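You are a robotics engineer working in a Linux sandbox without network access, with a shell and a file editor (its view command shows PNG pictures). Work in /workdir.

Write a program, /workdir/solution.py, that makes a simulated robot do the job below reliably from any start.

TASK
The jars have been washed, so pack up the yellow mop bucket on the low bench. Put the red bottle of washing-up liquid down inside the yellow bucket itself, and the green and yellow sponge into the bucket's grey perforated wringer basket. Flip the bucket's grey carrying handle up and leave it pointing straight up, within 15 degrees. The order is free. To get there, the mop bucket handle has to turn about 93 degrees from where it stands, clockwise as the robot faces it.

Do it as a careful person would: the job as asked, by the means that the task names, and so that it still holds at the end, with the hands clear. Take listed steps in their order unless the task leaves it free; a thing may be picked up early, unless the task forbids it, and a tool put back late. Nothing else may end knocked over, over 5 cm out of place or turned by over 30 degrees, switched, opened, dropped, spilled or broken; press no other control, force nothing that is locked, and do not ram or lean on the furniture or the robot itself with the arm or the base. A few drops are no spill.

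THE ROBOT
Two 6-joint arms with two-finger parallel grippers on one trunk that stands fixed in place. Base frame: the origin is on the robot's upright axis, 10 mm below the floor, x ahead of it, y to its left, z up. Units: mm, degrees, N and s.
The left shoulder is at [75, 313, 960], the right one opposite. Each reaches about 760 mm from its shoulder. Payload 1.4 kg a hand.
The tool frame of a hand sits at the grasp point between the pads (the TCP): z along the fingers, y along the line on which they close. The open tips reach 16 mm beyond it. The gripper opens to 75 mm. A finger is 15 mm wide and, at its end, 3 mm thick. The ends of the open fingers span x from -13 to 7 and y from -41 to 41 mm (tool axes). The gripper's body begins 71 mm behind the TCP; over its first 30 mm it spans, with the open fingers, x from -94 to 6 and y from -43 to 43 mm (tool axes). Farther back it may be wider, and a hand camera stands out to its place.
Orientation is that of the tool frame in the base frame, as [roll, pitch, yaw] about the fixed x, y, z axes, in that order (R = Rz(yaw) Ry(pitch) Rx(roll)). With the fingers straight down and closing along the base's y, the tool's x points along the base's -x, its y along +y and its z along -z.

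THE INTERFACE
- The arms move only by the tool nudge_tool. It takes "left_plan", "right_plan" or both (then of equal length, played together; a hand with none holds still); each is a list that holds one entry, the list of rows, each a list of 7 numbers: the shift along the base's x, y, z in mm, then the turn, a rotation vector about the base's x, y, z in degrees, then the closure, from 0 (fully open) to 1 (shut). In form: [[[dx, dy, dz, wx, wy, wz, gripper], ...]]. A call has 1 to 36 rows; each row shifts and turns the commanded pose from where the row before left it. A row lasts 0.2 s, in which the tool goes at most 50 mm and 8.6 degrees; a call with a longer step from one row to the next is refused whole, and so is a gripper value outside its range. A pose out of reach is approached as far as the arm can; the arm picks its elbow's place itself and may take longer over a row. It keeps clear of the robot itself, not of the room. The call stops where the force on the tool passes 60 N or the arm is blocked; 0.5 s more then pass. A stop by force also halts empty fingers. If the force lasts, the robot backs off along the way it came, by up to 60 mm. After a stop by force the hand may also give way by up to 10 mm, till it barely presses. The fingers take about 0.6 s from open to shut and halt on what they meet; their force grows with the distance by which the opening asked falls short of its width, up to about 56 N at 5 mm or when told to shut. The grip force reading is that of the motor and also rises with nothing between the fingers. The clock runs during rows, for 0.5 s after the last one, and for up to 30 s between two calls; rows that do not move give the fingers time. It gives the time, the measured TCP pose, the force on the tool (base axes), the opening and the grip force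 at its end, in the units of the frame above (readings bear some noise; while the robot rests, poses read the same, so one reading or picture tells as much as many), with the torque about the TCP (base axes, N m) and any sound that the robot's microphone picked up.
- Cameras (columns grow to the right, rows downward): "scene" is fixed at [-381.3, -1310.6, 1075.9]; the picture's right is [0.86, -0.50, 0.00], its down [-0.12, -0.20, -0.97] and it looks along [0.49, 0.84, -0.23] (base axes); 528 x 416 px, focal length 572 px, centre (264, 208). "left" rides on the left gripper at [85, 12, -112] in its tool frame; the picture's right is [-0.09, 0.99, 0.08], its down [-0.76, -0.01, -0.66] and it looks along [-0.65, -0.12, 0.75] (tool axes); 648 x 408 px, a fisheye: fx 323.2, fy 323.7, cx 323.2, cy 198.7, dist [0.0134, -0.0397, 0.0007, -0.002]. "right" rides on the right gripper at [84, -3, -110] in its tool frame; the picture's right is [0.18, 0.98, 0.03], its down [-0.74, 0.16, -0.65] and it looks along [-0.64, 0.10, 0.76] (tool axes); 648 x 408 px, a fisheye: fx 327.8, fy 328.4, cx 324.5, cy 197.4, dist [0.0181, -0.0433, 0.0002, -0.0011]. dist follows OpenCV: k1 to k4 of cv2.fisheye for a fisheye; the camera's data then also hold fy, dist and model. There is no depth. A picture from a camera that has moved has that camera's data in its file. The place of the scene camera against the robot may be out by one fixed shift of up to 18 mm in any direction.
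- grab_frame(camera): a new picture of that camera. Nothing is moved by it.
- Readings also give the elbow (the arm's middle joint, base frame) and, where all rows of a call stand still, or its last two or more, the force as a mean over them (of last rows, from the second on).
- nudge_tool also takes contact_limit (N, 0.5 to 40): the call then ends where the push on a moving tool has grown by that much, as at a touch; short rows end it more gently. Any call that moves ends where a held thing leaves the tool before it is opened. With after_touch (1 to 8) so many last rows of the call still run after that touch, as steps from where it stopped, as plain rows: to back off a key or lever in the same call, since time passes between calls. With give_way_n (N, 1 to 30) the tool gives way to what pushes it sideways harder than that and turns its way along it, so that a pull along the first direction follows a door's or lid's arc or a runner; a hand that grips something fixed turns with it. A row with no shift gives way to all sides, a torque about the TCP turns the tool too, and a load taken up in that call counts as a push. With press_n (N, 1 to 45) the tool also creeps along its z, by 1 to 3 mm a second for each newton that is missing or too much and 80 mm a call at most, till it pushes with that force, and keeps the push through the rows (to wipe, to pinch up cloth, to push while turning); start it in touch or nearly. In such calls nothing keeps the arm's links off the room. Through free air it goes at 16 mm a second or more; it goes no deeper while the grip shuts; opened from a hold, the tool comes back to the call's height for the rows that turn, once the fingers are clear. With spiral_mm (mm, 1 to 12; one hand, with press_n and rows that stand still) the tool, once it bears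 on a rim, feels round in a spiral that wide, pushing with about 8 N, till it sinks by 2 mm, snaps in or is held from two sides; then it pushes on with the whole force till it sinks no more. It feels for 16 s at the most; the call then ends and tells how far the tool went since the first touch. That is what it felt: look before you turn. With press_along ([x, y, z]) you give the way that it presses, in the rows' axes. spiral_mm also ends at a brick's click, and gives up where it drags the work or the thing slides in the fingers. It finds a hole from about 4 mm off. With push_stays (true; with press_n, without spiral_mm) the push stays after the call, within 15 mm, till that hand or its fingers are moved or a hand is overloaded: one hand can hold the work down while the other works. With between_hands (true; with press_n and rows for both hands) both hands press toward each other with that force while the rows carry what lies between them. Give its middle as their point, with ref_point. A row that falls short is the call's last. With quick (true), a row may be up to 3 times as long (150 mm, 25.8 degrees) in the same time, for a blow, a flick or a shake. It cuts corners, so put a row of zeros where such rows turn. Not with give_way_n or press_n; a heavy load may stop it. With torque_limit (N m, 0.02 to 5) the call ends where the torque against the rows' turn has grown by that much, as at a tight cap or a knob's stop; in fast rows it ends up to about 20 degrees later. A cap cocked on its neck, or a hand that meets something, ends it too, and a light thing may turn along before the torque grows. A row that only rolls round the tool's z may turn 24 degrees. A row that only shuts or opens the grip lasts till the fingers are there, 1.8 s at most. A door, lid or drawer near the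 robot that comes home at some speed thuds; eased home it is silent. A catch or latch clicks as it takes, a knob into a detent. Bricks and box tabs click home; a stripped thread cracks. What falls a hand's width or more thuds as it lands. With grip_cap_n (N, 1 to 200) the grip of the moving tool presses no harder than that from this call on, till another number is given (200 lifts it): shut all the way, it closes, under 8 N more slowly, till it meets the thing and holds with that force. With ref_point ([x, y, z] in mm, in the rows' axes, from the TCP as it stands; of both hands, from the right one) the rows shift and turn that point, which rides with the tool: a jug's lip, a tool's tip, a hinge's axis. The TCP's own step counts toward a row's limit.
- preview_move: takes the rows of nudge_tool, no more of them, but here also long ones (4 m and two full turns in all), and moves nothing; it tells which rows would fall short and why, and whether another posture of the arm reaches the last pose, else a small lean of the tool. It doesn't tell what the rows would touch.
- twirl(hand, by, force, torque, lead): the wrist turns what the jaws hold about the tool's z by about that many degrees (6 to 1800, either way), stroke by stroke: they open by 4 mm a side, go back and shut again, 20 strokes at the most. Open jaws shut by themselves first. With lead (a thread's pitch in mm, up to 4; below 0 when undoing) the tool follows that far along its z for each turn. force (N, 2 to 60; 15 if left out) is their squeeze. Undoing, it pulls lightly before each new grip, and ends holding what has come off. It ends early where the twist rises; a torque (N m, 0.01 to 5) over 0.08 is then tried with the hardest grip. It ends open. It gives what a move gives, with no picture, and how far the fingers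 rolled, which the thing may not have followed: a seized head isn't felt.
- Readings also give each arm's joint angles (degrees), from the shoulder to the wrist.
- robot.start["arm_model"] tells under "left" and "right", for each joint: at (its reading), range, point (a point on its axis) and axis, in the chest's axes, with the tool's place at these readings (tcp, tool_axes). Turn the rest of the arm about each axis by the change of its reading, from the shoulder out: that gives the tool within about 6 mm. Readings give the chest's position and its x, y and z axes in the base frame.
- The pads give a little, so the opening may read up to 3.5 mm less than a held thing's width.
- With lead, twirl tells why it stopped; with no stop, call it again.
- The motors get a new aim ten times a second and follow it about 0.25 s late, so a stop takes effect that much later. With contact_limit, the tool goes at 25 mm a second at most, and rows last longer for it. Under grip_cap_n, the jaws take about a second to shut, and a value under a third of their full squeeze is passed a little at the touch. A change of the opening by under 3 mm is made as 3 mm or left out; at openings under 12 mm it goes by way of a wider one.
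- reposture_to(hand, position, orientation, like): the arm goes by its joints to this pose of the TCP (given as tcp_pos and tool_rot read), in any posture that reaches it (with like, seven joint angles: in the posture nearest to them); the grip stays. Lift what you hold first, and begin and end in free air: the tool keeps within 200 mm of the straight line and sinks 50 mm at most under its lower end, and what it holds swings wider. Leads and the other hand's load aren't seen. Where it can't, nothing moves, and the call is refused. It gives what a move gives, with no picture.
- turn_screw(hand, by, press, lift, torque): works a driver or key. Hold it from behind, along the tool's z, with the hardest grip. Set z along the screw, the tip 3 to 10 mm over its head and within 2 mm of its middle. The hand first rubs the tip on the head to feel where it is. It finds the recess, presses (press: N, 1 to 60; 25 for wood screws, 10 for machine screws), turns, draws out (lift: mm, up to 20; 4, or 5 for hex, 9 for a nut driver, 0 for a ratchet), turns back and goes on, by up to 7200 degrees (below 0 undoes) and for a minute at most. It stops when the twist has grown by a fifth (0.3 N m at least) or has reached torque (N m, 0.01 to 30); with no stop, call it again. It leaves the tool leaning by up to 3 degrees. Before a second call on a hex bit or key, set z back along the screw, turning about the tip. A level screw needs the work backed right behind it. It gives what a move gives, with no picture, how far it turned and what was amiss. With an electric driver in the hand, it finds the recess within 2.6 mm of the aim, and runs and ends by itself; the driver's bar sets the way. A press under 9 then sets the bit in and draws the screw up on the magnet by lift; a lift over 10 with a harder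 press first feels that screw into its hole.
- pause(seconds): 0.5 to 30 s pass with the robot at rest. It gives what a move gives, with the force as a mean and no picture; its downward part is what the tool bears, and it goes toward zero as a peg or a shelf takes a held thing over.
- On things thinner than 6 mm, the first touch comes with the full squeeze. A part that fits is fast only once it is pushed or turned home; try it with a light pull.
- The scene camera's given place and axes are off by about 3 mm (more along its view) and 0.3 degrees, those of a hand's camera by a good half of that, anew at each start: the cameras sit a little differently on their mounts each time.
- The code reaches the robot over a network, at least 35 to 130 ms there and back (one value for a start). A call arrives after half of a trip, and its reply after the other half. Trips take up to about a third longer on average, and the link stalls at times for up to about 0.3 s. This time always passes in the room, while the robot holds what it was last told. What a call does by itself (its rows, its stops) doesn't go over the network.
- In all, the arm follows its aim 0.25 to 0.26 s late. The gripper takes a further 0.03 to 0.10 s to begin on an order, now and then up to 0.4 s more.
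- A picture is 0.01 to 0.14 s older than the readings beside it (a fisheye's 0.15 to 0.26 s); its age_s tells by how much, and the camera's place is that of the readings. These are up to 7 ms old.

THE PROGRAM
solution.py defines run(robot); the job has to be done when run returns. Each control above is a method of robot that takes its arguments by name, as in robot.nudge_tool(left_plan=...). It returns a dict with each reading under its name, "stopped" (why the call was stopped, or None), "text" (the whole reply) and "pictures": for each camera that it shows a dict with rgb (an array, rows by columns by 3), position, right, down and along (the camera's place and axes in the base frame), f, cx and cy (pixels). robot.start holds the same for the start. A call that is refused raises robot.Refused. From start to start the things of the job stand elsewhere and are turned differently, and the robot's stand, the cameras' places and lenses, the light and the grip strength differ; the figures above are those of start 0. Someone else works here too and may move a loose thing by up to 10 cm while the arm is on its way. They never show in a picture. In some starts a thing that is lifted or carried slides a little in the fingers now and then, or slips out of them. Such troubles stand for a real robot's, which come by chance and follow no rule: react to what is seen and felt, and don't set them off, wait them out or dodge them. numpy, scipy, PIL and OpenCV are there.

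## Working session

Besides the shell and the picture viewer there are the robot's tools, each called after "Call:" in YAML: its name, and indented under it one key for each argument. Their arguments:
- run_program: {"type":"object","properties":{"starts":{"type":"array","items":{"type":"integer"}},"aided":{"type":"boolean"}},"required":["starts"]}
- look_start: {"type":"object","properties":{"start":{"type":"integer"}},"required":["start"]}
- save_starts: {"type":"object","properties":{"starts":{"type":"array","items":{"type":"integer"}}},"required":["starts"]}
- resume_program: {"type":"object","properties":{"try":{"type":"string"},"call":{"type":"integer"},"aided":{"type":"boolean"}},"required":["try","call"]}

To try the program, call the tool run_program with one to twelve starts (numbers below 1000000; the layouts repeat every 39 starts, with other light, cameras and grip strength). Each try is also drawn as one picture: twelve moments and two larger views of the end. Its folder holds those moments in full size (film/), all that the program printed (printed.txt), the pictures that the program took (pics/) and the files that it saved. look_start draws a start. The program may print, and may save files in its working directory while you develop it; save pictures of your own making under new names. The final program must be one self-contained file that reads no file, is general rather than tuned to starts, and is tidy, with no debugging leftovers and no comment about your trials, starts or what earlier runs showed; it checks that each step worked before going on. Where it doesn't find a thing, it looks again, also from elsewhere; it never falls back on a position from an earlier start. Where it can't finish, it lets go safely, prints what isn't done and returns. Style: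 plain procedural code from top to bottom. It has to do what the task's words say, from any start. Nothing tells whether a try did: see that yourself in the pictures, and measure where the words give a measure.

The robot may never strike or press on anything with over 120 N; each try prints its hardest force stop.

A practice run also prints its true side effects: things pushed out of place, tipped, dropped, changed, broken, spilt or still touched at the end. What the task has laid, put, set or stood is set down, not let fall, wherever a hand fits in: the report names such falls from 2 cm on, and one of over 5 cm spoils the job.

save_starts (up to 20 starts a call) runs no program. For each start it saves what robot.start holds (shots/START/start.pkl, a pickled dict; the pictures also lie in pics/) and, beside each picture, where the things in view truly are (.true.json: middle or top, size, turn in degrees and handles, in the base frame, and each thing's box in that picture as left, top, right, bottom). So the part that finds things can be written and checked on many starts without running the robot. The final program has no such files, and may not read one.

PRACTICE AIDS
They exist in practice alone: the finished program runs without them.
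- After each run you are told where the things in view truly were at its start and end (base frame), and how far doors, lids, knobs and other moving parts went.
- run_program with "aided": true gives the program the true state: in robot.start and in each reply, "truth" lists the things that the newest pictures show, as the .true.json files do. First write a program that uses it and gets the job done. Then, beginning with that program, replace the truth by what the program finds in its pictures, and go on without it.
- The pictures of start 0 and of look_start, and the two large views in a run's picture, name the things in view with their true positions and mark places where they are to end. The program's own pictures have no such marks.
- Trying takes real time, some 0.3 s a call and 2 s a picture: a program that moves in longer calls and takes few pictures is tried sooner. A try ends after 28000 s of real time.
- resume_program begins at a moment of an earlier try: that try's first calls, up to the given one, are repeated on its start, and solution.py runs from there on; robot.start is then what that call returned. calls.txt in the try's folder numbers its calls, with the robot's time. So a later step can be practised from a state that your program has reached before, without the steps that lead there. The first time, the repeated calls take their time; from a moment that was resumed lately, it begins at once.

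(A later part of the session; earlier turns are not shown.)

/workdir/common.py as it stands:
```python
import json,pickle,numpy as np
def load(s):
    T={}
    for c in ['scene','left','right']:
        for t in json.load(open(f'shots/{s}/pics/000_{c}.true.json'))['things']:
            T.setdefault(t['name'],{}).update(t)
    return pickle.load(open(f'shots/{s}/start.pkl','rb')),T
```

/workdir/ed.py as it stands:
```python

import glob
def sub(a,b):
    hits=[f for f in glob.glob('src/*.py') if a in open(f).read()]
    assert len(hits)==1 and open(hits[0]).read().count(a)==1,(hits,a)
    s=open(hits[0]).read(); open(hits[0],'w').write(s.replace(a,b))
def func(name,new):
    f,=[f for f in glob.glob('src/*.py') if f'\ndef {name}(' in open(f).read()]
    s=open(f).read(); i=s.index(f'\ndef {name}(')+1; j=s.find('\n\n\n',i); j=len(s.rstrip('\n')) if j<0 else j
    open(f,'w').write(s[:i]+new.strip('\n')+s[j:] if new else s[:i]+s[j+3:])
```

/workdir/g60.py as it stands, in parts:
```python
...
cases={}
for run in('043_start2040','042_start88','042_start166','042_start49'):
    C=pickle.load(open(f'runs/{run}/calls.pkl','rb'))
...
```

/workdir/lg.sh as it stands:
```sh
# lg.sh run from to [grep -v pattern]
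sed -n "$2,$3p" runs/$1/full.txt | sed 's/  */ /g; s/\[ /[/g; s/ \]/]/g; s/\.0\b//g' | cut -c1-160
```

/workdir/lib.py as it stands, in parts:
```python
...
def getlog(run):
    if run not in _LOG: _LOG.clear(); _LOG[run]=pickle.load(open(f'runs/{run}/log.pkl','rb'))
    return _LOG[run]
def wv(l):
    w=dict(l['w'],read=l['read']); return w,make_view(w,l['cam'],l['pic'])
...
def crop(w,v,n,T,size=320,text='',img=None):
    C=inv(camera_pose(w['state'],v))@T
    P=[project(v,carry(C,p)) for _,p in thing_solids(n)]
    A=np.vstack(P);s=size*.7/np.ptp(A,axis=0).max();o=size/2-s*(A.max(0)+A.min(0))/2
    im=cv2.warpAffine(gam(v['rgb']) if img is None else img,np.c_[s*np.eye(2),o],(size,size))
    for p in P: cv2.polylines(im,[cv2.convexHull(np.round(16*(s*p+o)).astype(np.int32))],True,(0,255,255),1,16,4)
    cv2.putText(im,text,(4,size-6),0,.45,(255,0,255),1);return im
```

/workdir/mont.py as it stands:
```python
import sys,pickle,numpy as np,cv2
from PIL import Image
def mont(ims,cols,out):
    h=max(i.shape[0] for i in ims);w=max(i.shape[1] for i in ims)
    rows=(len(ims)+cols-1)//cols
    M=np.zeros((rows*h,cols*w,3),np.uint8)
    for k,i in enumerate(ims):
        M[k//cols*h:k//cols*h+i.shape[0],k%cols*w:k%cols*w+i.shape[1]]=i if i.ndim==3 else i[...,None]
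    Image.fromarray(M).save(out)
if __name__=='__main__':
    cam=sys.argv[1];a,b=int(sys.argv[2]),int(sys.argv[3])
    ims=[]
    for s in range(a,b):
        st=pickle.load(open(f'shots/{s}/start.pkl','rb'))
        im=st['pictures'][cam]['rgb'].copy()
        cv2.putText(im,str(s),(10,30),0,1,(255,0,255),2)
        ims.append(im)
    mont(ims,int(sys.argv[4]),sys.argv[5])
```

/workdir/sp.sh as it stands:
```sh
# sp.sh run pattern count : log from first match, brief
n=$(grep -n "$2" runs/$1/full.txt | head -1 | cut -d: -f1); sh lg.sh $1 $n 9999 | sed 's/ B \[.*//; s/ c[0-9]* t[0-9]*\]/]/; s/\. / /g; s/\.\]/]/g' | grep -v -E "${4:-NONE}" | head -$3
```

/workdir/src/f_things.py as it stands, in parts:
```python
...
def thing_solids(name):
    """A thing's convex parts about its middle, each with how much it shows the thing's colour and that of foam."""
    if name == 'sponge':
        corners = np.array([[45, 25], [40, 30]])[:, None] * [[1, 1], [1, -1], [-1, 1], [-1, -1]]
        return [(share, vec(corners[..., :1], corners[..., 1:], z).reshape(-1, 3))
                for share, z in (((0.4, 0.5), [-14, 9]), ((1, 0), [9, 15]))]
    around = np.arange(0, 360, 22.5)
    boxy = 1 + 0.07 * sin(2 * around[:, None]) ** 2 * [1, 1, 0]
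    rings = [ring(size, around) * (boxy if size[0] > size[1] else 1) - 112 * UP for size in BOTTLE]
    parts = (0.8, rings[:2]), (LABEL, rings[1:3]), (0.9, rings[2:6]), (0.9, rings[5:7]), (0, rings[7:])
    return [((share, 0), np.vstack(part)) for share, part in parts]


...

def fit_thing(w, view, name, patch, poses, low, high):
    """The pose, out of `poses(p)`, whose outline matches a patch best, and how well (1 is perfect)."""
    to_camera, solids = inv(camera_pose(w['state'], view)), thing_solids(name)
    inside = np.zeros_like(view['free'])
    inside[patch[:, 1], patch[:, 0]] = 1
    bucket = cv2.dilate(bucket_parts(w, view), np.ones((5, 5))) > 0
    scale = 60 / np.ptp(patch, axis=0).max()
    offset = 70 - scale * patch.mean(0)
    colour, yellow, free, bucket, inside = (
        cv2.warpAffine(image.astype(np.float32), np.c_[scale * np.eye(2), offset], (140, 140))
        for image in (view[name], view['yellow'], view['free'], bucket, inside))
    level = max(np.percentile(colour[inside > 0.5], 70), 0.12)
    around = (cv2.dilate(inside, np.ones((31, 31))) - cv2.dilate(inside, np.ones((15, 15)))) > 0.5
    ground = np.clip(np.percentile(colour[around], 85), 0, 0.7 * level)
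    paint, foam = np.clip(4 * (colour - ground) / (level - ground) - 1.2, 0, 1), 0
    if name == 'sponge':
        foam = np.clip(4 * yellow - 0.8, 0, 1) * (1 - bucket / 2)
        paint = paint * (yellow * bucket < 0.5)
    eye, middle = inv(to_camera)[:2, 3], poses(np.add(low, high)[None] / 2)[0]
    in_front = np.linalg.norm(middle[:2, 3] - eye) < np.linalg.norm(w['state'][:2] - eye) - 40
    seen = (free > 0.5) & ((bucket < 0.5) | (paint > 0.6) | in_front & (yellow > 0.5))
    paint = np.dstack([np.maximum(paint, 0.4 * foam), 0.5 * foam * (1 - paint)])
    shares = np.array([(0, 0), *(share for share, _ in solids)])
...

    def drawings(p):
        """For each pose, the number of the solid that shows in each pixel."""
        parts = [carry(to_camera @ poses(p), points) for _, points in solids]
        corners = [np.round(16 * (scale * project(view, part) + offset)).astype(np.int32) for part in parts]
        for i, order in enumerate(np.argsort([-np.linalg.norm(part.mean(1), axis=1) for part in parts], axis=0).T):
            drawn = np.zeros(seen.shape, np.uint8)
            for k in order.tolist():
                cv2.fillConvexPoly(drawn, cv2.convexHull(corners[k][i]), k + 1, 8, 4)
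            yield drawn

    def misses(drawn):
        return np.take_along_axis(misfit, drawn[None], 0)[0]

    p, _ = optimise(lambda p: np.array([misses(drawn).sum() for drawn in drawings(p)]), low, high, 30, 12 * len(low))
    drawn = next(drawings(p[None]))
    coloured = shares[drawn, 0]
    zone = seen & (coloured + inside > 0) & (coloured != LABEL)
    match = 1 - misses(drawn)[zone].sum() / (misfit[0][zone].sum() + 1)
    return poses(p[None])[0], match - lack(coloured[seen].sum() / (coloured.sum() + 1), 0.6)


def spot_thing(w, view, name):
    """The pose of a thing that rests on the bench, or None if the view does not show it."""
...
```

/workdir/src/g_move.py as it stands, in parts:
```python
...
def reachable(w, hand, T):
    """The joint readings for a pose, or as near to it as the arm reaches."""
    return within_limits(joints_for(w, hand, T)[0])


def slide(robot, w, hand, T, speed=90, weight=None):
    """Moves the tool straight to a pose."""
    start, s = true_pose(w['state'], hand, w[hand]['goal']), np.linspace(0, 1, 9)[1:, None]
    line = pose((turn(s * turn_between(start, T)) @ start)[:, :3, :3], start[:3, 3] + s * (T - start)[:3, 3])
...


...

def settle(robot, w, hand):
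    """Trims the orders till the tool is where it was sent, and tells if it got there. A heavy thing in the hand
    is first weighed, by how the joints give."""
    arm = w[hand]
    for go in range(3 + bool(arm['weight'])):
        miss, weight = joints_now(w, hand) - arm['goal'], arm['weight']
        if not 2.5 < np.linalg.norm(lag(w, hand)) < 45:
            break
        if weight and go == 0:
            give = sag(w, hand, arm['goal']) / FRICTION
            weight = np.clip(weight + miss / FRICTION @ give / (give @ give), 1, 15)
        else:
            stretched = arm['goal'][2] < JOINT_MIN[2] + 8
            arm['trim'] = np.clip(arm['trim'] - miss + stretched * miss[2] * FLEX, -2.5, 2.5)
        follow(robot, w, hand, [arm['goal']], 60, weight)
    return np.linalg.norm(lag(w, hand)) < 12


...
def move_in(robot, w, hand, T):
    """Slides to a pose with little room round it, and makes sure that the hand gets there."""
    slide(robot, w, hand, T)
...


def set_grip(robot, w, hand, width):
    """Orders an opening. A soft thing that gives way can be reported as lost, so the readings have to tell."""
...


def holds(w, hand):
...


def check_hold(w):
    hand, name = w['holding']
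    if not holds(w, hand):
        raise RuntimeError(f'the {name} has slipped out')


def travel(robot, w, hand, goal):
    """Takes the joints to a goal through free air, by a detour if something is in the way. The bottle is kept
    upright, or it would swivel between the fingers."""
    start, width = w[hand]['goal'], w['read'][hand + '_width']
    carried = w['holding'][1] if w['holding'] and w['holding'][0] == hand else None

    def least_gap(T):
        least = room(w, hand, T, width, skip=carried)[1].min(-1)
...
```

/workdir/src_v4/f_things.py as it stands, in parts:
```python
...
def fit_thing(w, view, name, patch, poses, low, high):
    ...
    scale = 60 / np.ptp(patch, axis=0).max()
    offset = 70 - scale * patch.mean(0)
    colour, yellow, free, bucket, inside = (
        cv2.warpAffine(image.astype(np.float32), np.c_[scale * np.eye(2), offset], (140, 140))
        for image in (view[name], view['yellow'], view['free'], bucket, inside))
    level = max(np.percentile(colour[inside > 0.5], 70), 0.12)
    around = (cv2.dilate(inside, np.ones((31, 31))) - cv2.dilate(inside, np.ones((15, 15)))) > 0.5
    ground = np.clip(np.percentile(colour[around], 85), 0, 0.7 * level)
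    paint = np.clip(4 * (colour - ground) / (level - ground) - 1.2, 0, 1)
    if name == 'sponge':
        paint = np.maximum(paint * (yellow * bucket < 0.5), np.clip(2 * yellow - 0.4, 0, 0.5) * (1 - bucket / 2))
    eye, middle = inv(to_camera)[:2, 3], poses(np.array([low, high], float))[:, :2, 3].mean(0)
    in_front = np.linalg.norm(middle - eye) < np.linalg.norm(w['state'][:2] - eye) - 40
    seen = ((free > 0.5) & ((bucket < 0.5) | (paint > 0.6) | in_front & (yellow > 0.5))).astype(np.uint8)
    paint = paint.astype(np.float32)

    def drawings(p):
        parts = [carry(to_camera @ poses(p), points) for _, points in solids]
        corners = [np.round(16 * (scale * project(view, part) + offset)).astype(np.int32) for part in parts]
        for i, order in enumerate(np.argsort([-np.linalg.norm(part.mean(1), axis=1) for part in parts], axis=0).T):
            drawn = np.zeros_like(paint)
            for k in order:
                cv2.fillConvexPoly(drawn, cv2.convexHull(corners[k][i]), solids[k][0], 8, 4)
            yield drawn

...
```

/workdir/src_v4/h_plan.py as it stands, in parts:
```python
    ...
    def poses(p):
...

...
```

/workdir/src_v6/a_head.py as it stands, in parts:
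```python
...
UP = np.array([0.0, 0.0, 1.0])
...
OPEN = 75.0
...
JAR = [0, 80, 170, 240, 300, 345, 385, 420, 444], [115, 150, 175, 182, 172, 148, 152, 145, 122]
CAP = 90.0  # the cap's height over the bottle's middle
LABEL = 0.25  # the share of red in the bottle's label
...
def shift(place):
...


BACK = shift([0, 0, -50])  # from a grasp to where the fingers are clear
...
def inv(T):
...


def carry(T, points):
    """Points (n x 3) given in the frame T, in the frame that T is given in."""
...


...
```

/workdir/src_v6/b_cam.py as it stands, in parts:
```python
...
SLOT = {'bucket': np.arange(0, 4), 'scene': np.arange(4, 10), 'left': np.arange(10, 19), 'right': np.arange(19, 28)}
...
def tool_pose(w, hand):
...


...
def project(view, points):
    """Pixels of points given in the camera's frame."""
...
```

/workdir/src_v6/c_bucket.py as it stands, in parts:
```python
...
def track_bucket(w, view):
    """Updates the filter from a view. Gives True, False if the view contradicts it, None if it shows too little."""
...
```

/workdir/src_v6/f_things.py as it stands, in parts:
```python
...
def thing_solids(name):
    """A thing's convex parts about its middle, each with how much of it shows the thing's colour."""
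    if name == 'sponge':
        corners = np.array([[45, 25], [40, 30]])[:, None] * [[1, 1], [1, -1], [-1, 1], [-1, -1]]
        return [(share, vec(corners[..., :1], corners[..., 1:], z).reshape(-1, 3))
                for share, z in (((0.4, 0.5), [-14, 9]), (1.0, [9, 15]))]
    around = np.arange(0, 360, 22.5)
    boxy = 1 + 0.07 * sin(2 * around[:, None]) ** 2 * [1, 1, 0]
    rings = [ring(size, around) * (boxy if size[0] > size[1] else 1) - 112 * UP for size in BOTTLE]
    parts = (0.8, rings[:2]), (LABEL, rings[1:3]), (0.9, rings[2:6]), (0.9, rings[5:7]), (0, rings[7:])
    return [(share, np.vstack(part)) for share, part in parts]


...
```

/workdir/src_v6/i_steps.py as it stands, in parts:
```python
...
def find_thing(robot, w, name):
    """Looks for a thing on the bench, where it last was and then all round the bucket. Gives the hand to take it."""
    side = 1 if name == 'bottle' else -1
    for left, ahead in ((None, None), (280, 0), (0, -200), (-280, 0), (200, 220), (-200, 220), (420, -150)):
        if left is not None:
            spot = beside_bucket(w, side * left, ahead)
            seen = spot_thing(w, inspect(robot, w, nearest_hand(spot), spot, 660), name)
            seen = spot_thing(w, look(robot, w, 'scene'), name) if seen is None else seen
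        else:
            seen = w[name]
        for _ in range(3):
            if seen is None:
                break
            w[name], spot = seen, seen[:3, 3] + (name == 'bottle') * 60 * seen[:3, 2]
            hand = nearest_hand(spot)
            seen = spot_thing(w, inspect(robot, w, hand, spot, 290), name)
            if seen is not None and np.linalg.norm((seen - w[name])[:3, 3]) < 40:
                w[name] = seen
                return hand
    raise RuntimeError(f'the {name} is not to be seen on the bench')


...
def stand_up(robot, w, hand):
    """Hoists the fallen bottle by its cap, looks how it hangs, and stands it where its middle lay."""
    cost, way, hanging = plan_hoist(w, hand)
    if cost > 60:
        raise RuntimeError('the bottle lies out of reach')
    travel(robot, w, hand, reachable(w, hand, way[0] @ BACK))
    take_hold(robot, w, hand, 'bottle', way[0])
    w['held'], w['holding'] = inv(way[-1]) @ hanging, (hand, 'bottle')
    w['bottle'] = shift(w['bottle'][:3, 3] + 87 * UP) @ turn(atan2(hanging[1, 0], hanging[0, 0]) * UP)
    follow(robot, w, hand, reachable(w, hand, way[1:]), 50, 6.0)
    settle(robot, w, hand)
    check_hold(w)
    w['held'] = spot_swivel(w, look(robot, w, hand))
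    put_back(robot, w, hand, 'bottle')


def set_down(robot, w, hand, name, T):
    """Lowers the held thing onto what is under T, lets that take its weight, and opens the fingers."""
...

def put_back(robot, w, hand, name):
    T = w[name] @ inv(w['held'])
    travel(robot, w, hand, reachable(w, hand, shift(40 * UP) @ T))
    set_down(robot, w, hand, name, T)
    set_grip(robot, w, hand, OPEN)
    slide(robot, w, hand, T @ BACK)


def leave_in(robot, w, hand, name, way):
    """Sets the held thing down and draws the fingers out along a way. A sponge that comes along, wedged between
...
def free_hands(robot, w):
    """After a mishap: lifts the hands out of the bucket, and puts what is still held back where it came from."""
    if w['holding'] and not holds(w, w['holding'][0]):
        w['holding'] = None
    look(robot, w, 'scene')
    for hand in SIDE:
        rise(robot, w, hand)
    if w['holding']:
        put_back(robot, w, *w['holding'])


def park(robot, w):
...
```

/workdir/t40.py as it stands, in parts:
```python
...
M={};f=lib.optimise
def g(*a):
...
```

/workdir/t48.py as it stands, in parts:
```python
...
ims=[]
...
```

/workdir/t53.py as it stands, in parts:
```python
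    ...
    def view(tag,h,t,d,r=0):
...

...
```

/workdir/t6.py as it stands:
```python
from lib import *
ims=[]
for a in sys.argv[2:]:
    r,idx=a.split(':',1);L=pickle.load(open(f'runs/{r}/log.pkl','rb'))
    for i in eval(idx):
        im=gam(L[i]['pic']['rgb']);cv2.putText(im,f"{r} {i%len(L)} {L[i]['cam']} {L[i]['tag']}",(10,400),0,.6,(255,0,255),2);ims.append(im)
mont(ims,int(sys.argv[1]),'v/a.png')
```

```bash
cd /workdir && sh sp.sh 043_start2040 'grip take_hold' 5; echo; sh sp.sh 044_start2040 'search' 16;  echo; sh sp.sh 044_start2040 'plan sponge' 22 'push'
```

```text
[24] grip take_hold l lag [1.2 -0.9 -2.2] w 30 55
[24] mv pick_up l lag [10.1 2.4 7.3] w 16.7 55.4 [3.5 6.6 34.5] dyaw -7 tilt 2/1
[24] place 0 [-114.2 1 18.7 0 -0 -0] l lag [-0.5 -0.1 -0.7] w 16.7 54.9 W 4.8 [4.7 7.4 33.5] dyaw -6 tilt 0/3
! 60 heard: thud
Mishap: stopped in row 33 (left hand): the held thing left the tool; the commanded pose is now the measured one

search -1 False [0 0 0 0]
[-1] fl find_bucket l lag [-0.9 0.9 0.9] w 74.9 0
[-1] fl find_bucket r lag [-0.8 0.8 -0.9] w 74.9 0.1
search 2 True [21.9 88.9 -4.4 178.7]
[4] jar [520 -586 381.3] None
[6] spot bottle left [314.5 357.4 496.2] dyaw -32 tilt 0/0 0.48
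[7] jar [512 -570 382] None
[9] spot sponge right [401.2 -148 402.4] dyaw -77 tilt 0/0 0.27
handle [77 4]
[11] spot bottle left [318.7 354.4 498.6] dyaw -29 tilt 0/0 -0.39
[11] plan bottle left [0 0] q [-3 66 138 -37 55 -69] held [50 0 71]
[12] refit bottle [2.2 -3.2 -4.4] 0.98 was [318.7 354.4 498.6] dyaw -29 tilt 0/0
[12] mv pick_up l lag [-1.9 0.6 -1.8] w 74.9 0.1
[13] refit bottle [-1 -2 1.4] 0.97 was [320.9 351.3 494.2] dyaw -29 tilt 0/0
[13] mv pick_up l lag [-1.4 2.2 -1.1] w 74.9 0.1
[13] mv take_hold l lag [0.4 0.8 -1.5] w 74.9 0.1

[88] plan sponge right [0 0] q [13 108 62 14 57 -91] held [-18 -0 13]
[89] refit sponge [5.1 -5.4 -0.1] 0.91 was [394.3 -145.8 400.9] dyaw -73 tilt 0/0
[89] mv pick_up r lag [1 1.3 0] w 74.9 0.1
[90] refit sponge [2.1 -4.7 0.5] 0.83 was [399.4 -151.2 400.8] dyaw -73 tilt 0/0
[90] mv pick_up r lag [1.2 3.3 0.9] w 74.9 0.1
[90] mv take_hold r lag [1.2 2.1 0.8] w 74.9 0.1
[91] grip take_hold r lag [0.5 1.1 -0.5] w 50.9 0
[92] grip take_hold r lag [0.5 1.2 -0.8] w 74.9 0.1
[92] mv take_hold r lag [-2.3 3.6 1] w 74.9 0
Mishap: the fingers did not get round the sponge
[94] spot sponge right [381.3 -134.3 413.2] dyaw -63 tilt 90/0 0.81
[94] plan sponge right [0 0] q [23 100 73 10 72 -91] held [-11 -0 21]
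[95] refit sponge None 0.61 was [381.3 -134.3 413.2] dyaw -63 tilt 90/0
Mishap: the sponge is no longer where it was
[97] spot sponge right [383.8 -135.9 413.2] dyaw -61 tilt 90/0 0.77
[97] plan sponge right [0 0] q [22 101 72 11 72 -92] held [-11 0 21]
[98] refit sponge None 0.61 was [383.8 -135.9 413.2] dyaw -61 tilt 90/0
Mishap: the sponge is no longer where it was
[100] spot sponge right [383.1 -135.9 413.2] dyaw -63 tilt 90/0 0.8
[100] plan sponge right [0 0] q [22 100 72 11 72 -90] held [-10 -0 21]
[101] refit sponge None 0.65 was [383.1 -135.9 413.2] dyaw -63 tilt 90/0
Mishap: the sponge is no longer where it was
```

```bash
cd /workdir && export OMP_NUM_THREADS=1 OPENBLAS_NUM_THREADS=1 && sh sp.sh 044_start2040 'grip take_hold' 14; python t6.py 3 '044_start2040:[14,17,18,90,91,95]'
```

```text
[14] grip take_hold l lag [0.1 1.2 -1.6] w 30 54.7
Mishap: stopped in row 7 (left hand): the held thing left the tool; the commanded pose is now the measured one
[15] mv set_down l lag [37 30 30.5] w 16.3 54.9 [367.8 395.5 524.6] dyaw -27 tilt 13/0
Mishap: stopped in row 3 (left hand): the held thing left the tool; the commanded pose is now the measured one
[17] spot bottle left None 0.56
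[18] spot bottle left [441.9 418.2 411.4] dyaw 5 tilt 90/0 0.9
[19] spot bottle left None 0.52
[20] spot bottle left None 0.43
[21] spot bottle scene None 0.43
[22] spot bottle right None 0.45
[23] spot bottle scene None 0.44
[24] spot bottle left None 0.44
[25] spot bottle scene None 0.44
[26] spot bottle right None 0.44
```

View /workdir/v/a.png

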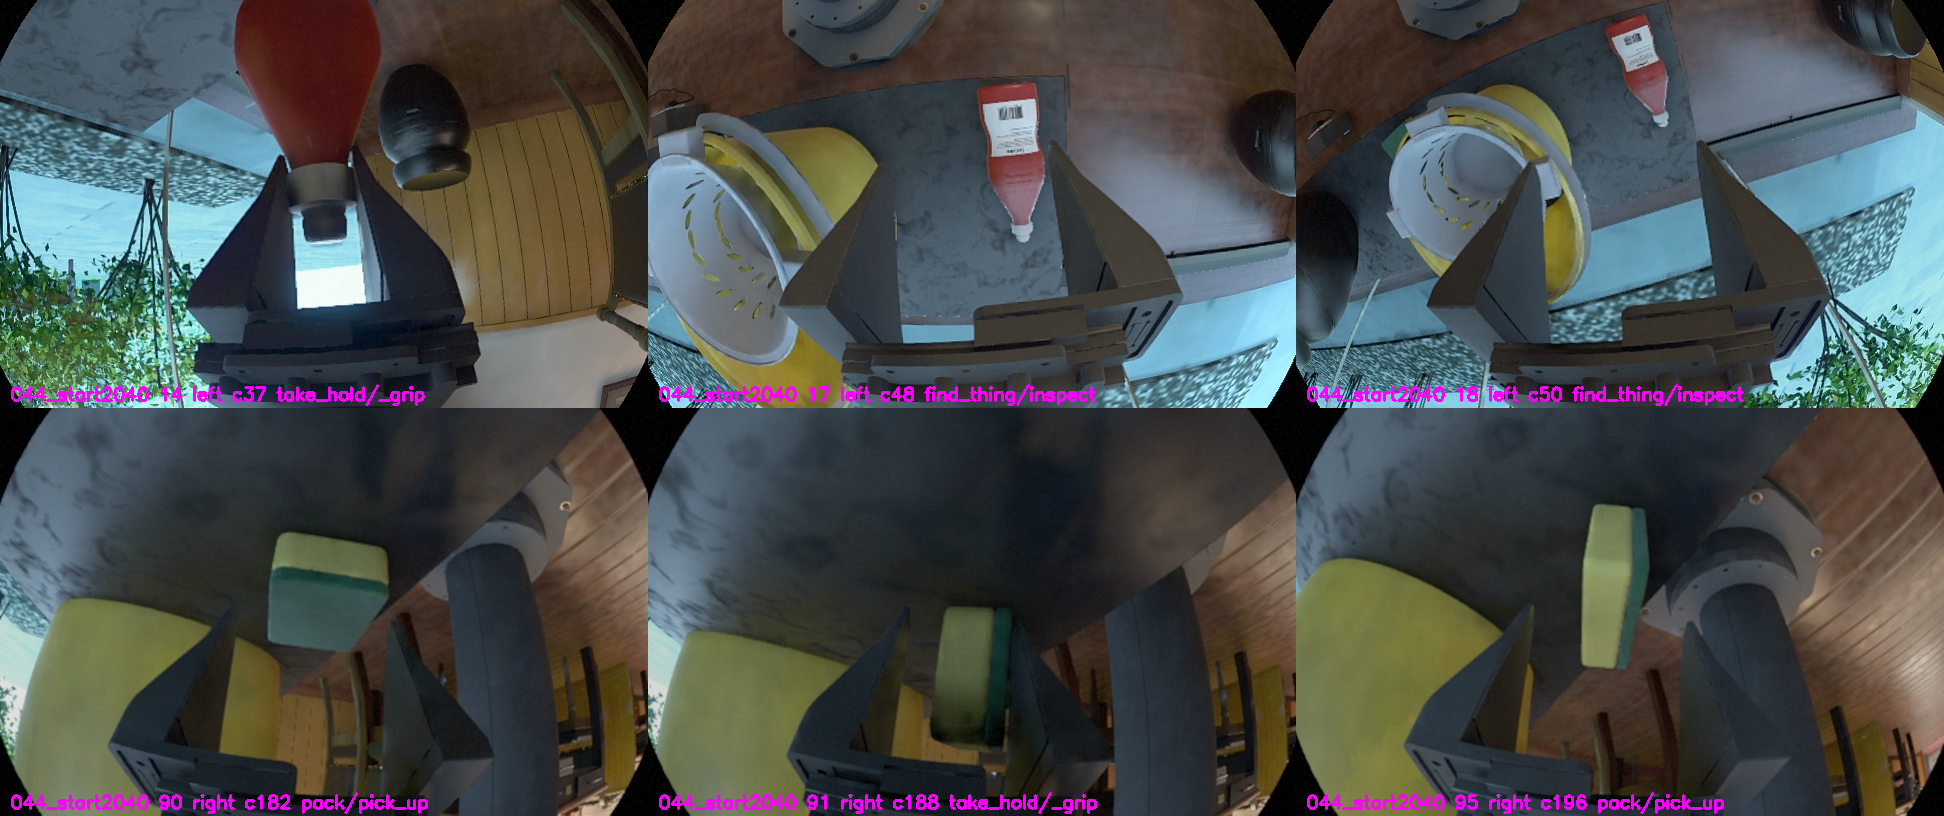

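```bash
cd /workdir && export OMP_NUM_THREADS=1 OPENBLAS_NUM_THREADS=1 && cat > t61.py <<'E'
from lib import *
import lib
ims=[];f=lib.fit_thing
for a in sys.argv[1:]:
    run,i,n,k=a.split(':');L=getlog(run);w,v=wv(L[int(i)]);track_bucket(w,v);M=[]
    lib.fit_thing=lambda *a:(lambda r:(M.append(r),r)[1])(f(*a))
    r=(spot_thing if k=='s' else refit_thing)(w,v,n);print(a,np.round([m for _,m in M],2)[:10],r is not None,w['state'][SLOT[v['camera']]])
    T,m=max(M,key=lambda e:e[1]) if k=='r' or r is not None else max(M[:2],key=lambda e:e[1])
    mp=np.dstack([v['yellow'],3*v['sponge'],0*v['yellow']]) if n=='sponge' else np.dstack([v['bottle']*1.5]*3)
    ims+=[crop(w,v,n,T,260,f'{i} {m:.2f}'),crop(w,v,n,T,260,img=(255*np.clip(mp,0,1)).astype(np.uint8))]
mont(ims,6,'v/a.png')
E
python t61.py 044_start2040:{17:bottle:s,19:bottle:s,88:sponge:s,90:sponge:r,94:sponge:s,95:sponge:r}; python -c "
from lib import *
print(getlog('043_start2040')[-1]['w']['state'][19:])"
```

```text
044_start2040:17:bottle:s [-0.04 -1.16  0.03 -0.2  -0.04 -1.2   0.7   0.56] False [ 0.72  0.08 -0.71  1.47 -0.32 -0.61  3.06 -0.12 -1.16]
044_start2040:19:bottle:s [0.57 0.58 0.53 0.52] False [ 0.67  0.21 -0.63  1.68 -0.09 -0.71  3.38  0.01 -0.41]
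044_start2040:88:sponge:s [0.9  0.35 0.35 0.34] True [ 0.86  0.54 -1.83 -0.53  2.24 -3.59 -6.68  1.72 -1.92]
044_start2040:90:sponge:r [0.83] True [ 0.91  0.32 -0.67 -1.56  2.14 -4.06 -6.98  1.46  0.56]
044_start2040:94:sponge:s [-0.67  0.96  0.31  0.81] True [ 0.82  0.15 -0.3  -2.11  2.26 -3.58 -6.11  1.4   0.66]
044_start2040:95:sponge:r [0.61] False [ 0.82  0.15 -0.3  -2.11  2.26 -3.58 -6.11  1.4   0.66]
[ 1.05  0.11  0.01 -1.56  2.53 -4.09 -6.4   2.6  -0.69]
```

View /workdir/v/a.png

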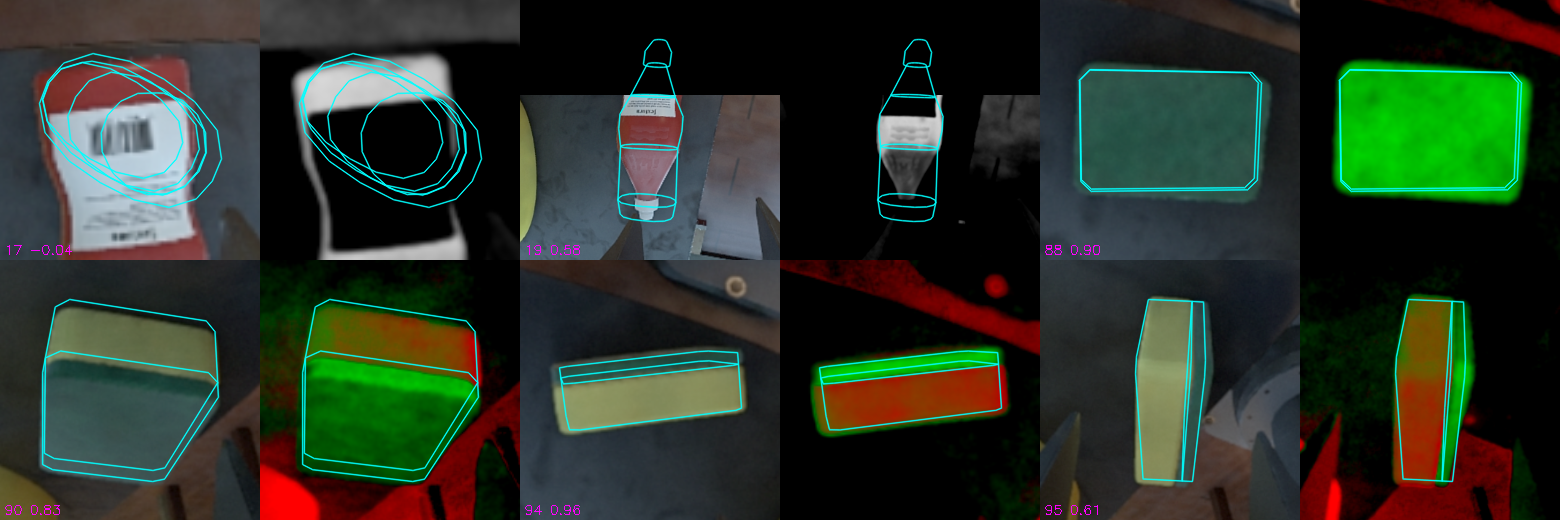

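```bash
cd /workdir && export OMP_NUM_THREADS=1 OPENBLAS_NUM_THREADS=1 && python - <<'E'
from ed import *
s=open('src/f_things.py').read()
i=s.index("    paint, foam = np.clip(4 * (colour - ground)"); j=s.index("\n    def drawings(p):")
s=s[:i]+'''    paint = np.clip(4 * (colour - ground) / (level - ground) - 1.2, 0, 1)
    paint = paint * ((name == 'bottle') | (yellow * bucket < 0.5))
    eye, middle = inv(to_camera)[:2, 3], poses(np.add(low, high)[None] / 2)[0]
    in_front = np.linalg.norm(middle[:2, 3] - eye) < np.linalg.norm(w['state'][:2] - eye) - 40
    seen = (free > 0.5) & ((bucket < 0.5) | (paint > 0.6) | in_front & (yellow > 0.5))
    foam = np.clip(4 * yellow - 0.8, 0, 1) * (1 - bucket / 2)
    shares = np.array([0, *(share for share, _ in solids)])
    misfit = misfits(name, shares, paint, foam, abs(middle[2, 2]) < 0.5) * seen
'''+s[j:]
s=s.replace("def fit_thing(",'''def misfits(name, shares, paint, foam, tipped):
    """How badly each pixel suits the background and each solid. A thing that is tipped over catches other light:
    the bottle's shoulder can then look pale, and the sponge's green olive."""
    misfit = (paint - shares[:, None, None]) ** 2
    if name == 'sponge':
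        misfit[0] = np.maximum(misfit[0], 0.4 * foam ** 2)
        misfit[1] = (0.4 + 0.2 * paint) * (1 - foam) ** 2 + 0.05 * paint
        misfit[2] *= 0.15 - 0.12 * foam if tipped else 1 - 0.4 * foam
    elif tipped:
        misfit[4] *= 0.35
    return misfit


def fit_thing(''')
open('src/f_things.py','w').write(s)
sub("    coloured = shares[drawn, 0]\n","    coloured = shares[drawn]\n")
sub('''each with how much it shows the thing's colour and that of foam."""''','''each with how much of it shows the thing's colour."""''')
sub("(((0.4, 0.5), [-14, 9]), ((1, 0), [9, 15]))","((0.4, [-14, 9]), (1.0, [9, 15]))")
sub("    return [((share, 0), np.vstack(part)) for share, part in parts]","    return [(share, np.vstack(part)) for share, part in parts]")
sub("(name == 'bottle') * 60 * seen[:3, 2]","(name == 'bottle') * 60 * UP")
func('check_hold','''
def check_hold(w):
    """Makes sure that the thing is still held, and gives how far it has newly slid down in the fingers: a narrow
    opening tells that they are left with the bottle's nozzle."""
    hand, name = w['holding']
    if not holds(w, hand):
        w['holding'] = None
        raise RuntimeError(f'the {name} has slipped out')
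    by_nozzle = name == 'bottle' and w['read'][hand + '_width'] < 22
    slid = by_nozzle * (NOZZLE - inv(w['held'])[2, 3])
    w['held'] = w['held'] @ shift(-slid * UP)
    return slid
''')
sub("CAP = 90.0  # the cap's height over the bottle's middle","CAP, NOZZLE = 90.0, 116.0  # the heights over the bottle's middle at which the fingers hold its cap or its nozzle")
sub('''    settle(robot, w, hand)
    check_hold(w)


def stand_up''','''    settle(robot, w, hand)
    if check_hold(w) > 10:
        raise RuntimeError(f'the {name} has slid down in the fingers')


def stand_up''')
sub('''        check_hold(w)
        move_in(robot, w, hand, bucket_pose''','''        way = shift(check_hold(w) * UP) @ way
        move_in(robot, w, hand, bucket_pose''')
sub('''    if w['holding'] and not holds(w, w['holding'][0]):
        w['holding'] = None
''','''    if w['holding']:
        with suppress(RuntimeError):
            check_hold(w)
''')
func('put_back','''
def put_back(robot, w, hand, name):
    T = w[name] @ inv(w['held'])
    if np.linalg.norm((T - tool_pose(w, hand))[:3, 3]) > 50:
        travel(robot, w, hand, reachable(w, hand, shift(40 * UP) @ T))
    set_down(robot, w, hand, name, T)
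    set_grip(robot, w, hand, OPEN)
    slide(robot, w, hand, T @ BACK)
''')
E
python t61.py 044_start2040:{17:bottle:s,19:bottle:s,88:sponge:s,90:sponge:r,94:sponge:s,95:sponge:r} | cut -c1-90; python t48.py;  python t42.py sponge; python t42.py bottle | cut -c1-130
```

```text
044_start2040:17:bottle:s [-0.04 -0.72  0.03  0.03 -0.04 -0.74  0.7   0.59] False [ 0.72  
044_start2040:19:bottle:s [0.57 0.52 0.53 0.53] False [ 0.67  0.21 -0.63  1.68 -0.09 -0.71
044_start2040:88:sponge:s [0.9  0.34 0.31 0.33] True [ 0.86  0.54 -1.83 -0.53  2.24 -3.59 
044_start2040:90:sponge:r [0.93] True [ 0.91  0.32 -0.67 -1.56  2.14 -4.06 -6.98  1.46  0.
044_start2040:94:sponge:s [-0.69  0.96  0.28  0.8 ] True [ 0.82  0.15 -0.3  -2.11  2.26 -3
044_start2040:95:sponge:r [0.87] True [ 0.82  0.15 -0.3  -2.11  2.26 -3.58 -6.11  1.4   0.
039_start88 47 [-0.08, 0.96, 0.65, 0.8] [11.75 -4.54 -1.39]
041_start166 31 [-0.79, 0.88, 0.29, 0.63] [ 5.5  -3.16 -4.25]
041_start166 34 [-0.8, 0.9, 0.32, 0.68] [ 6.22 -2.3  -4.37]
041_start166 35 [-0.87, 0.87, 0.0, 0.7] [ 9.18 -4.16 -4.59]
041_start166 37 [-0.79, 0.91, 0.33, 0.69] [ 6.3  -2.43 -4.6 ]
041_start166 38 [-0.3, 0.84, -0.12, 0.74, -0.28, 0.84, -0.05, 0.77] [ 6.05  3.64 -4.83]
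041_start166 41 [-0.95, 0.96, 0.12, 0.88] [ 6.78 -5.1  -5.08]
far 1 sd [0. 0. 0. 0.] max [1.   6.75 1.06 1.43] match [0.95 0.95 0.95] none [('023_33', 27, -9.0)]
near 47 sd [3.98 2.76 2.45 0.89] max [15.77  6.36  8.04  1.91] match [0.92 0.94 0.96] none []
refit 56 sd [6.35 5.85 3.6  0.99] max [20.5  14.72  9.85  2.34] match [0.92 0.95 0.98] none []
far 2 sd [0.8  0.14 0.17 0.79] max [3.74 1.25 3.8  6.1 ] match [0.85 0.85 0.89] none [('026_19', 6, -9.0), ('026_32', 6, 0.29), ('
lying 131 sd [14.69 10.23 21.07 25.78] max [58.27 40.18 94.06 79.64] match [0.71 0.73 0.95] none [('026_32', 20, 0.02), ('029_32',
near 53 sd [3.7  2.57 2.69 2.68] max [9.92 6.86 9.51 7.01] match [0.85 0.86 0.95] none []
refit 88 sd [5.35 4.26 3.58 3.29] max [16.62 18.43  8.79 11.  ] match [0.84 0.92 0.97] none [('026_14', 33, 0.49), ('026_14', 40, 
```

```bash
cd /workdir && export OMP_NUM_THREADS=1 OPENBLAS_NUM_THREADS=1 && sed -i "s/else max(M\[:2\],key=lambda e:e\[1\])/else max(M[1::2],key=lambda e:e[1])/" t61.py && cat >> t42.py <<'E'
    print([(r[0][:3]+'_'+r[0][9:],r[1],round(float(r[4]),2)) for r in R if r[2]=='lying' and r[3] is not None and np.linalg.norm(r[3][:3])>30][:14])
E
python t42.py bottle | tail -1; python t61.py 044_start2040:{17:bottle:s,19:bottle:s,18:bottle:s} | cut -c1-90
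```

```text
[('026_14', 42, 0.82), ('029_32', 20, 0.89), ('029_32', 22, 0.72), ('029_32', 24, 0.78), ('029_32', 41, 0.71), ('029_32', 44, 0.73), ('029_32', 50, 0.9), ('029_32', 54, 0.8), ('029_32', 56, 0.73), ('029_32', 64, 0.73), ('029_32', 74, 0.73), ('029_32', 78, 0.73), ('029_32', 80, 0.89), ('029_32', 84, 0.73)]
044_start2040:17:bottle:s [-0.04 -0.72  0.03  0.03 -0.04 -0.74  0.7   0.59] False [ 0.72  
044_start2040:19:bottle:s [0.57 0.52 0.53 0.53] False [ 0.67  0.21 -0.63  1.68 -0.09 -0.71
044_start2040:18:bottle:s [ 0.28 -0.34  0.26  0.12  0.67  0.56  0.5   0.17  0.63] False [ 
```

View /workdir/v/a.png

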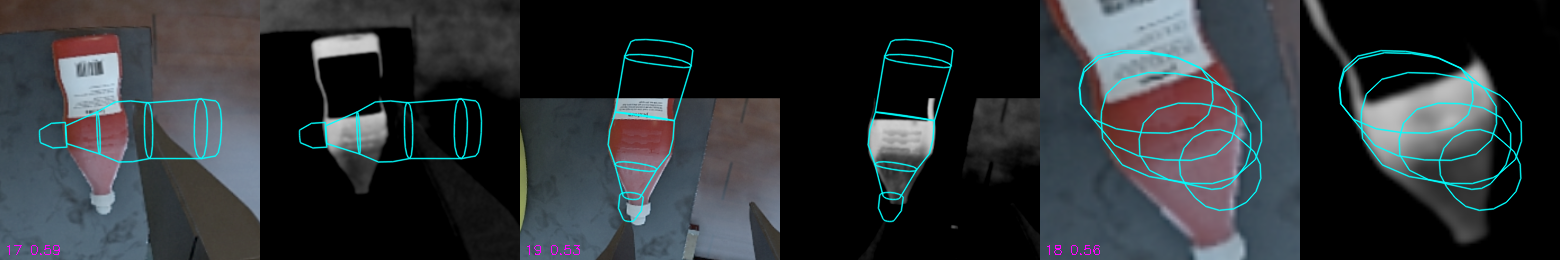

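```bash
cd /workdir && export OMP_NUM_THREADS=1 OPENBLAS_NUM_THREADS=1 && python - <<'E'
from ed import *
sub('''    elif tipped:
        misfit[4] *= 0.35
''','')
sub('''    """How badly each pixel suits the background and each solid. A thing that is tipped over catches other light:
    the bottle's shoulder can then look pale, and the sponge's green olive."""''','''    """How badly each pixel suits the background and each solid. The green of a tipped sponge can look olive."""''')
sub('''    scale = 60 / np.ptp(patch, axis=0).max()
''','''    middle = poses(np.add(low, high)[None] / 2)[0]
    tipped, whole = abs(middle[2, 2]) < 0.5, np.vstack([points for _, points in solids])
    scale = 75 / np.ptp(project(view, carry(to_camera @ middle, whole)), axis=0).max()
''')
sub('''    eye, middle = inv(to_camera)[:2, 3], poses(np.add(low, high)[None] / 2)[0]
''','''    eye = inv(to_camera)[:2, 3]
''')
sub("foam, abs(middle[2, 2]) < 0.5) * seen","foam, tipped) * seen")
sub('''    level = max(np.percentile(colour[inside > 0.5], 70), 0.12)
''','''    level = np.clip(np.percentile(view[name][patch[:, 1], patch[:, 0]], 70), 0.12, 0.4 if tipped else 1)
''')
sub("np.percentile(colour[around], 85), 0,","np.percentile(colour[around].tolist() or [0], 85), 0,")
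E
python t61.py 044_start2040:{17:bottle:s,19:bottle:s,18:bottle:s,90:sponge:r,94:sponge:s,95:sponge:r} | cut -c1-90; python t42.py sponge; python t42.py bottle | cut -c1-230
```

```text
044_start2040:17:bottle:s [-0.03 -0.27  0.46  0.58 -0.04 -0.23  0.72  0.67] False [ 0.72  
044_start2040:19:bottle:s [0.58 0.74] True [ 0.67  0.21 -0.63  1.68 -0.09 -0.71  3.38  0.0
044_start2040:18:bottle:s [ 0.28  0.33  0.26  0.32  0.46  0.56  0.75 -0.14  0.5 ] False [ 
044_start2040:90:sponge:r [0.92] True [ 0.91  0.32 -0.67 -1.56  2.14 -4.06 -6.98  1.46  0.
044_start2040:94:sponge:s [-0.73  0.97  0.29  0.82] True [ 0.82  0.15 -0.3  -2.11  2.26 -3
044_start2040:95:sponge:r [0.86] True [ 0.82  0.15 -0.3  -2.11  2.26 -3.58 -6.11  1.4   0.
far 1 sd [0. 0. 0. 0.] max [1.3  6.16 1.06 1.47] match [0.94 0.94 0.94] none [('023_33', 27, -9.0)]
near 47 sd [3.9  2.7  2.45 0.79] max [14.84  6.43  8.04  2.17] match [0.91 0.93 0.96] none []
refit 56 sd [6.42 5.92 3.81 0.99] max [20.64 14.9  11.48  2.34] match [0.92 0.95 0.98] none []
[]
far 2 sd [0.9  0.61 0.17 1.2 ] max [4.02 1.81 3.8  5.7 ] match [0.85 0.85 0.89] none [('026_19', 6, -9.0), ('026_32', 6, 0.16), ('026_35', 6, -9.0), ('026_6', 6, -9.0)]
lying 131 sd [11.4   8.27 21.07 17.1 ] max [54.77 40.82 94.06 74.55] match [0.74 0.84 0.96] none [('026_32', 20, -0.07), ('029_32', 28, -9.0), ('029_32', 37, -9.0), ('029_32', 58, -9.0), ('029_32', 67, -9.0), ('029_32', 88, -9.0),
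near 53 sd [3.64 2.63 2.69 3.44] max [ 9.33  6.71  9.51 11.12] match [0.75 0.86 0.94] none []
refit 88 sd [5.42 4.41 4.07 3.29] max [17.35 18.53  9.14 11.  ] match [0.84 0.91 0.97] none [('026_14', 33, 0.3), ('026_14', 40, 0.44), ('026_32', 23, -0.6), ('026_32', 26, -0.59), ('026_32', 29, -0.35), ('026_32', 32, -0.71), ('0
[('029_32', 20, 0.93), ('029_32', 24, 0.93), ('029_32', 50, 0.94), ('029_32', 54, 0.92), ('029_32', 80, 0.94), ('029_32', 84, 0.92), ('029_32', 110, 0.95), ('029_32', 114, 0.93)]
```

```bash
cd /workdir && export OMP_NUM_THREADS=1 OPENBLAS_NUM_THREADS=1 && cat > t62.py <<'E'
from lib import *
import lib
ims=[];f=lib.fit_thing;g=lib.misfits
for a in sys.argv[1:]:
    run,i=a.split(':');L=getlog(run);w,v=wv(L[int(i)]);track_bucket(w,v);M=[];P=[]
    lib.fit_thing=lambda *a:(lambda r:(M.append(r),r)[1])(f(*a))
    lib.misfits=lambda *a:(P.append(a[2]),g(*a))[1]
    spot_thing(w,v,'bottle')
    for (T,m),p in zip(M,P):
        if abs(T[2,2])<.5: ims+=[crop(w,v,'bottle',T,200,f'{i} {m:.2f}'),cv2.resize((255*p).astype(np.uint8),(200,200))]
mont(ims,8,'v/a.png')
E
python t62.py 044_start2040:{17,18}
```

```text
(no output)
```

View /workdir/v/a.png

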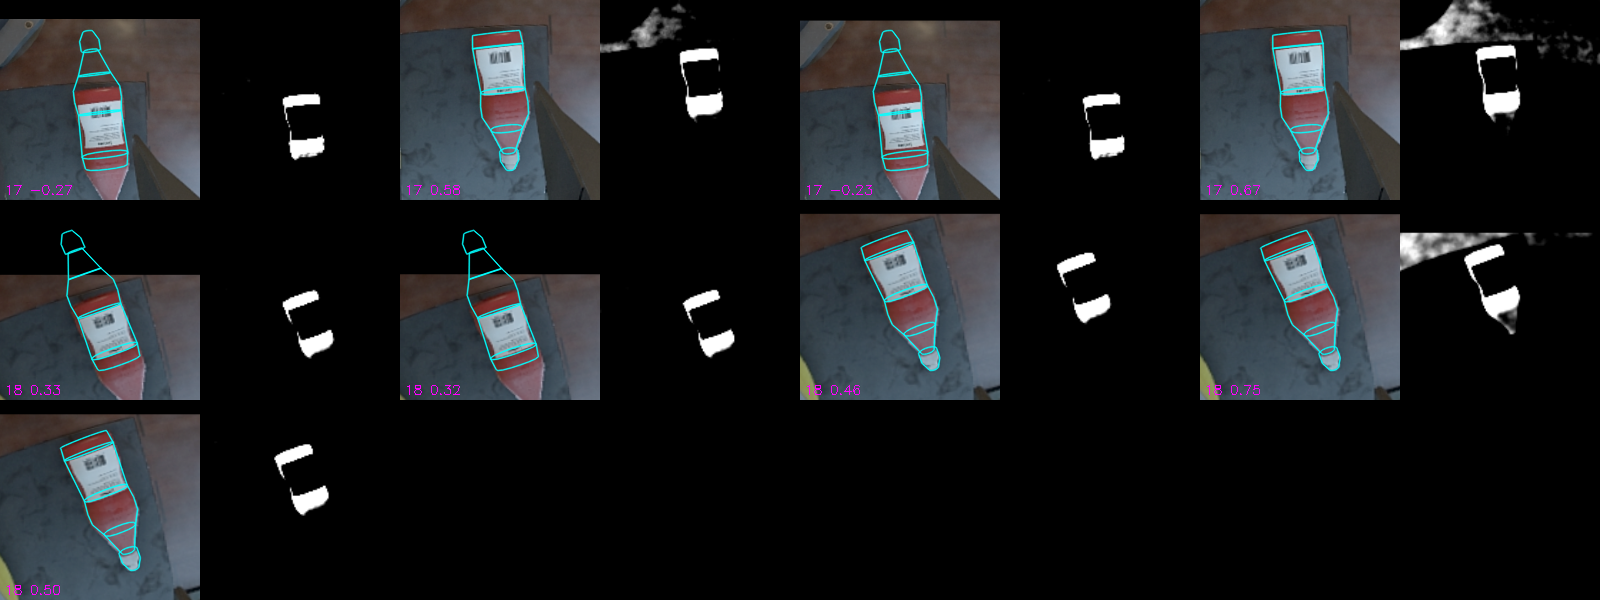

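```bash
cd /workdir && export OMP_NUM_THREADS=1 OPENBLAS_NUM_THREADS=1 && python - <<'E'
from ed import *
sub('''    tipped, whole = abs(middle[2, 2]) < 0.5, np.vstack([points for _, points in solids])
    scale = 75 / np.ptp(project(view, carry(to_camera @ middle, whole)), axis=0).max()
''','''    whole = project(view, carry(to_camera @ middle, np.vstack([points for _, points in solids])))
    tipped = abs(middle[2, 2]) < 0.5
    scale = 60 / np.ptp(whole if tipped else patch, axis=0).max()
''')
sub("np.percentile(colour[around].tolist() or [0], 85), 0,","np.percentile(colour[around].tolist() or [0], 40 if tipped else 85), 0,")
E
python t61.py 044_start2040:{17:bottle:s,19:bottle:s,18:bottle:s,90:sponge:r,94:sponge:s,95:sponge:r} | cut -c1-80; python t48.py | cut -c1-50; python t42.py sponge; python t42.py bottle | cut -c1-150; sed -i "s/'043_start2040',//" g60.py; python g60.py 1
```

```text
044_start2040:17:bottle:s [-0.04  0.51  0.03  0.72 -0.04  0.46  0.69  0.72] Fals
044_start2040:19:bottle:s [0.57 0.75] True [ 0.67  0.21 -0.63  1.68 -0.09 -0.71 
044_start2040:18:bottle:s [0.28 0.63 0.25 0.65 0.74 0.56 0.74 0.17 0.75] False [
044_start2040:90:sponge:r [0.93] True [ 0.91  0.32 -0.67 -1.56  2.14 -4.06 -6.98
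044_start2040:94:sponge:s [-0.68  0.93  0.28  0.78] True [ 0.82  0.15 -0.3  -2.1
044_start2040:95:sponge:r [0.84] True [ 0.82  0.15 -0.3  -2.11  2.26 -3.58 -6.11
039_start88 47 [-0.08, 0.97, 0.65, 0.8] [11.87 -4.
041_start166 31 [-0.78, 0.89, 0.29, 0.66] [ 5.34 -
041_start166 34 [-0.8, 0.91, 0.32, 0.68] [ 6.35 -3
041_start166 35 [-0.88, 0.96, 0.01, 0.82] [ 8.46 -
041_start166 37 [-0.8, 0.91, 0.33, 0.67] [ 6.48 -2
041_start166 38 [-0.31, 0.95, -0.12, 0.87] [ 5.42 
041_start166 41 [-1.01, 0.96, 0.11, 0.87] [ 6.68 -
far 1 sd [0. 0. 0. 0.] max [1.   6.75 1.06 1.43] match [0.95 0.95 0.95] none [('023_33', 27, -9.0)]
near 47 sd [3.95 2.75 2.45 0.88] max [15.42  6.33  8.04  1.91] match [0.92 0.94 0.96] none []
refit 56 sd [6.34 5.88 3.57 0.99] max [20.63 14.67 10.45  2.34] match [0.92 0.95 0.98] none []
[]
far 2 sd [0.8  0.14 0.17 0.79] max [3.74 1.25 3.8  6.1 ] match [0.85 0.85 0.89] none [('026_19', 6, -9.0), ('026_32', 6, 0.13), ('026_35', 6, -9.0), (
lying 131 sd [11.61  4.72 16.75 17.68] max [56.61 15.45 94.06 89.71] match [0.79 0.87 0.96] none [('026_32', 20, -0.11), ('029_32', 28, -9.0), ('029_3
near 53 sd [3.68 2.59 2.69 3.18] max [ 9.92  6.86  9.51 11.37] match [0.85 0.87 0.94] none []
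refit 88 sd [5.35 4.31 3.67 3.29] max [16.97 18.41  8.78 11.  ] match [0.84 0.92 0.97] none [('026_14', 33, 0.3), ('026_14', 40, 0.44), ('026_32', 23,
[('026_32', 22, 0.79), ('026_32', 28, 0.79), ('026_32', 31, 0.81), ('026_35', 20, 0.9), ('026_35', 23, 0.9), ('026_35', 26, 0.89), ('029_32', 20, 0.94
042_start88 64 39 147.1
042_start166 66 38 153.4
042_start49 60 36 141.2
```

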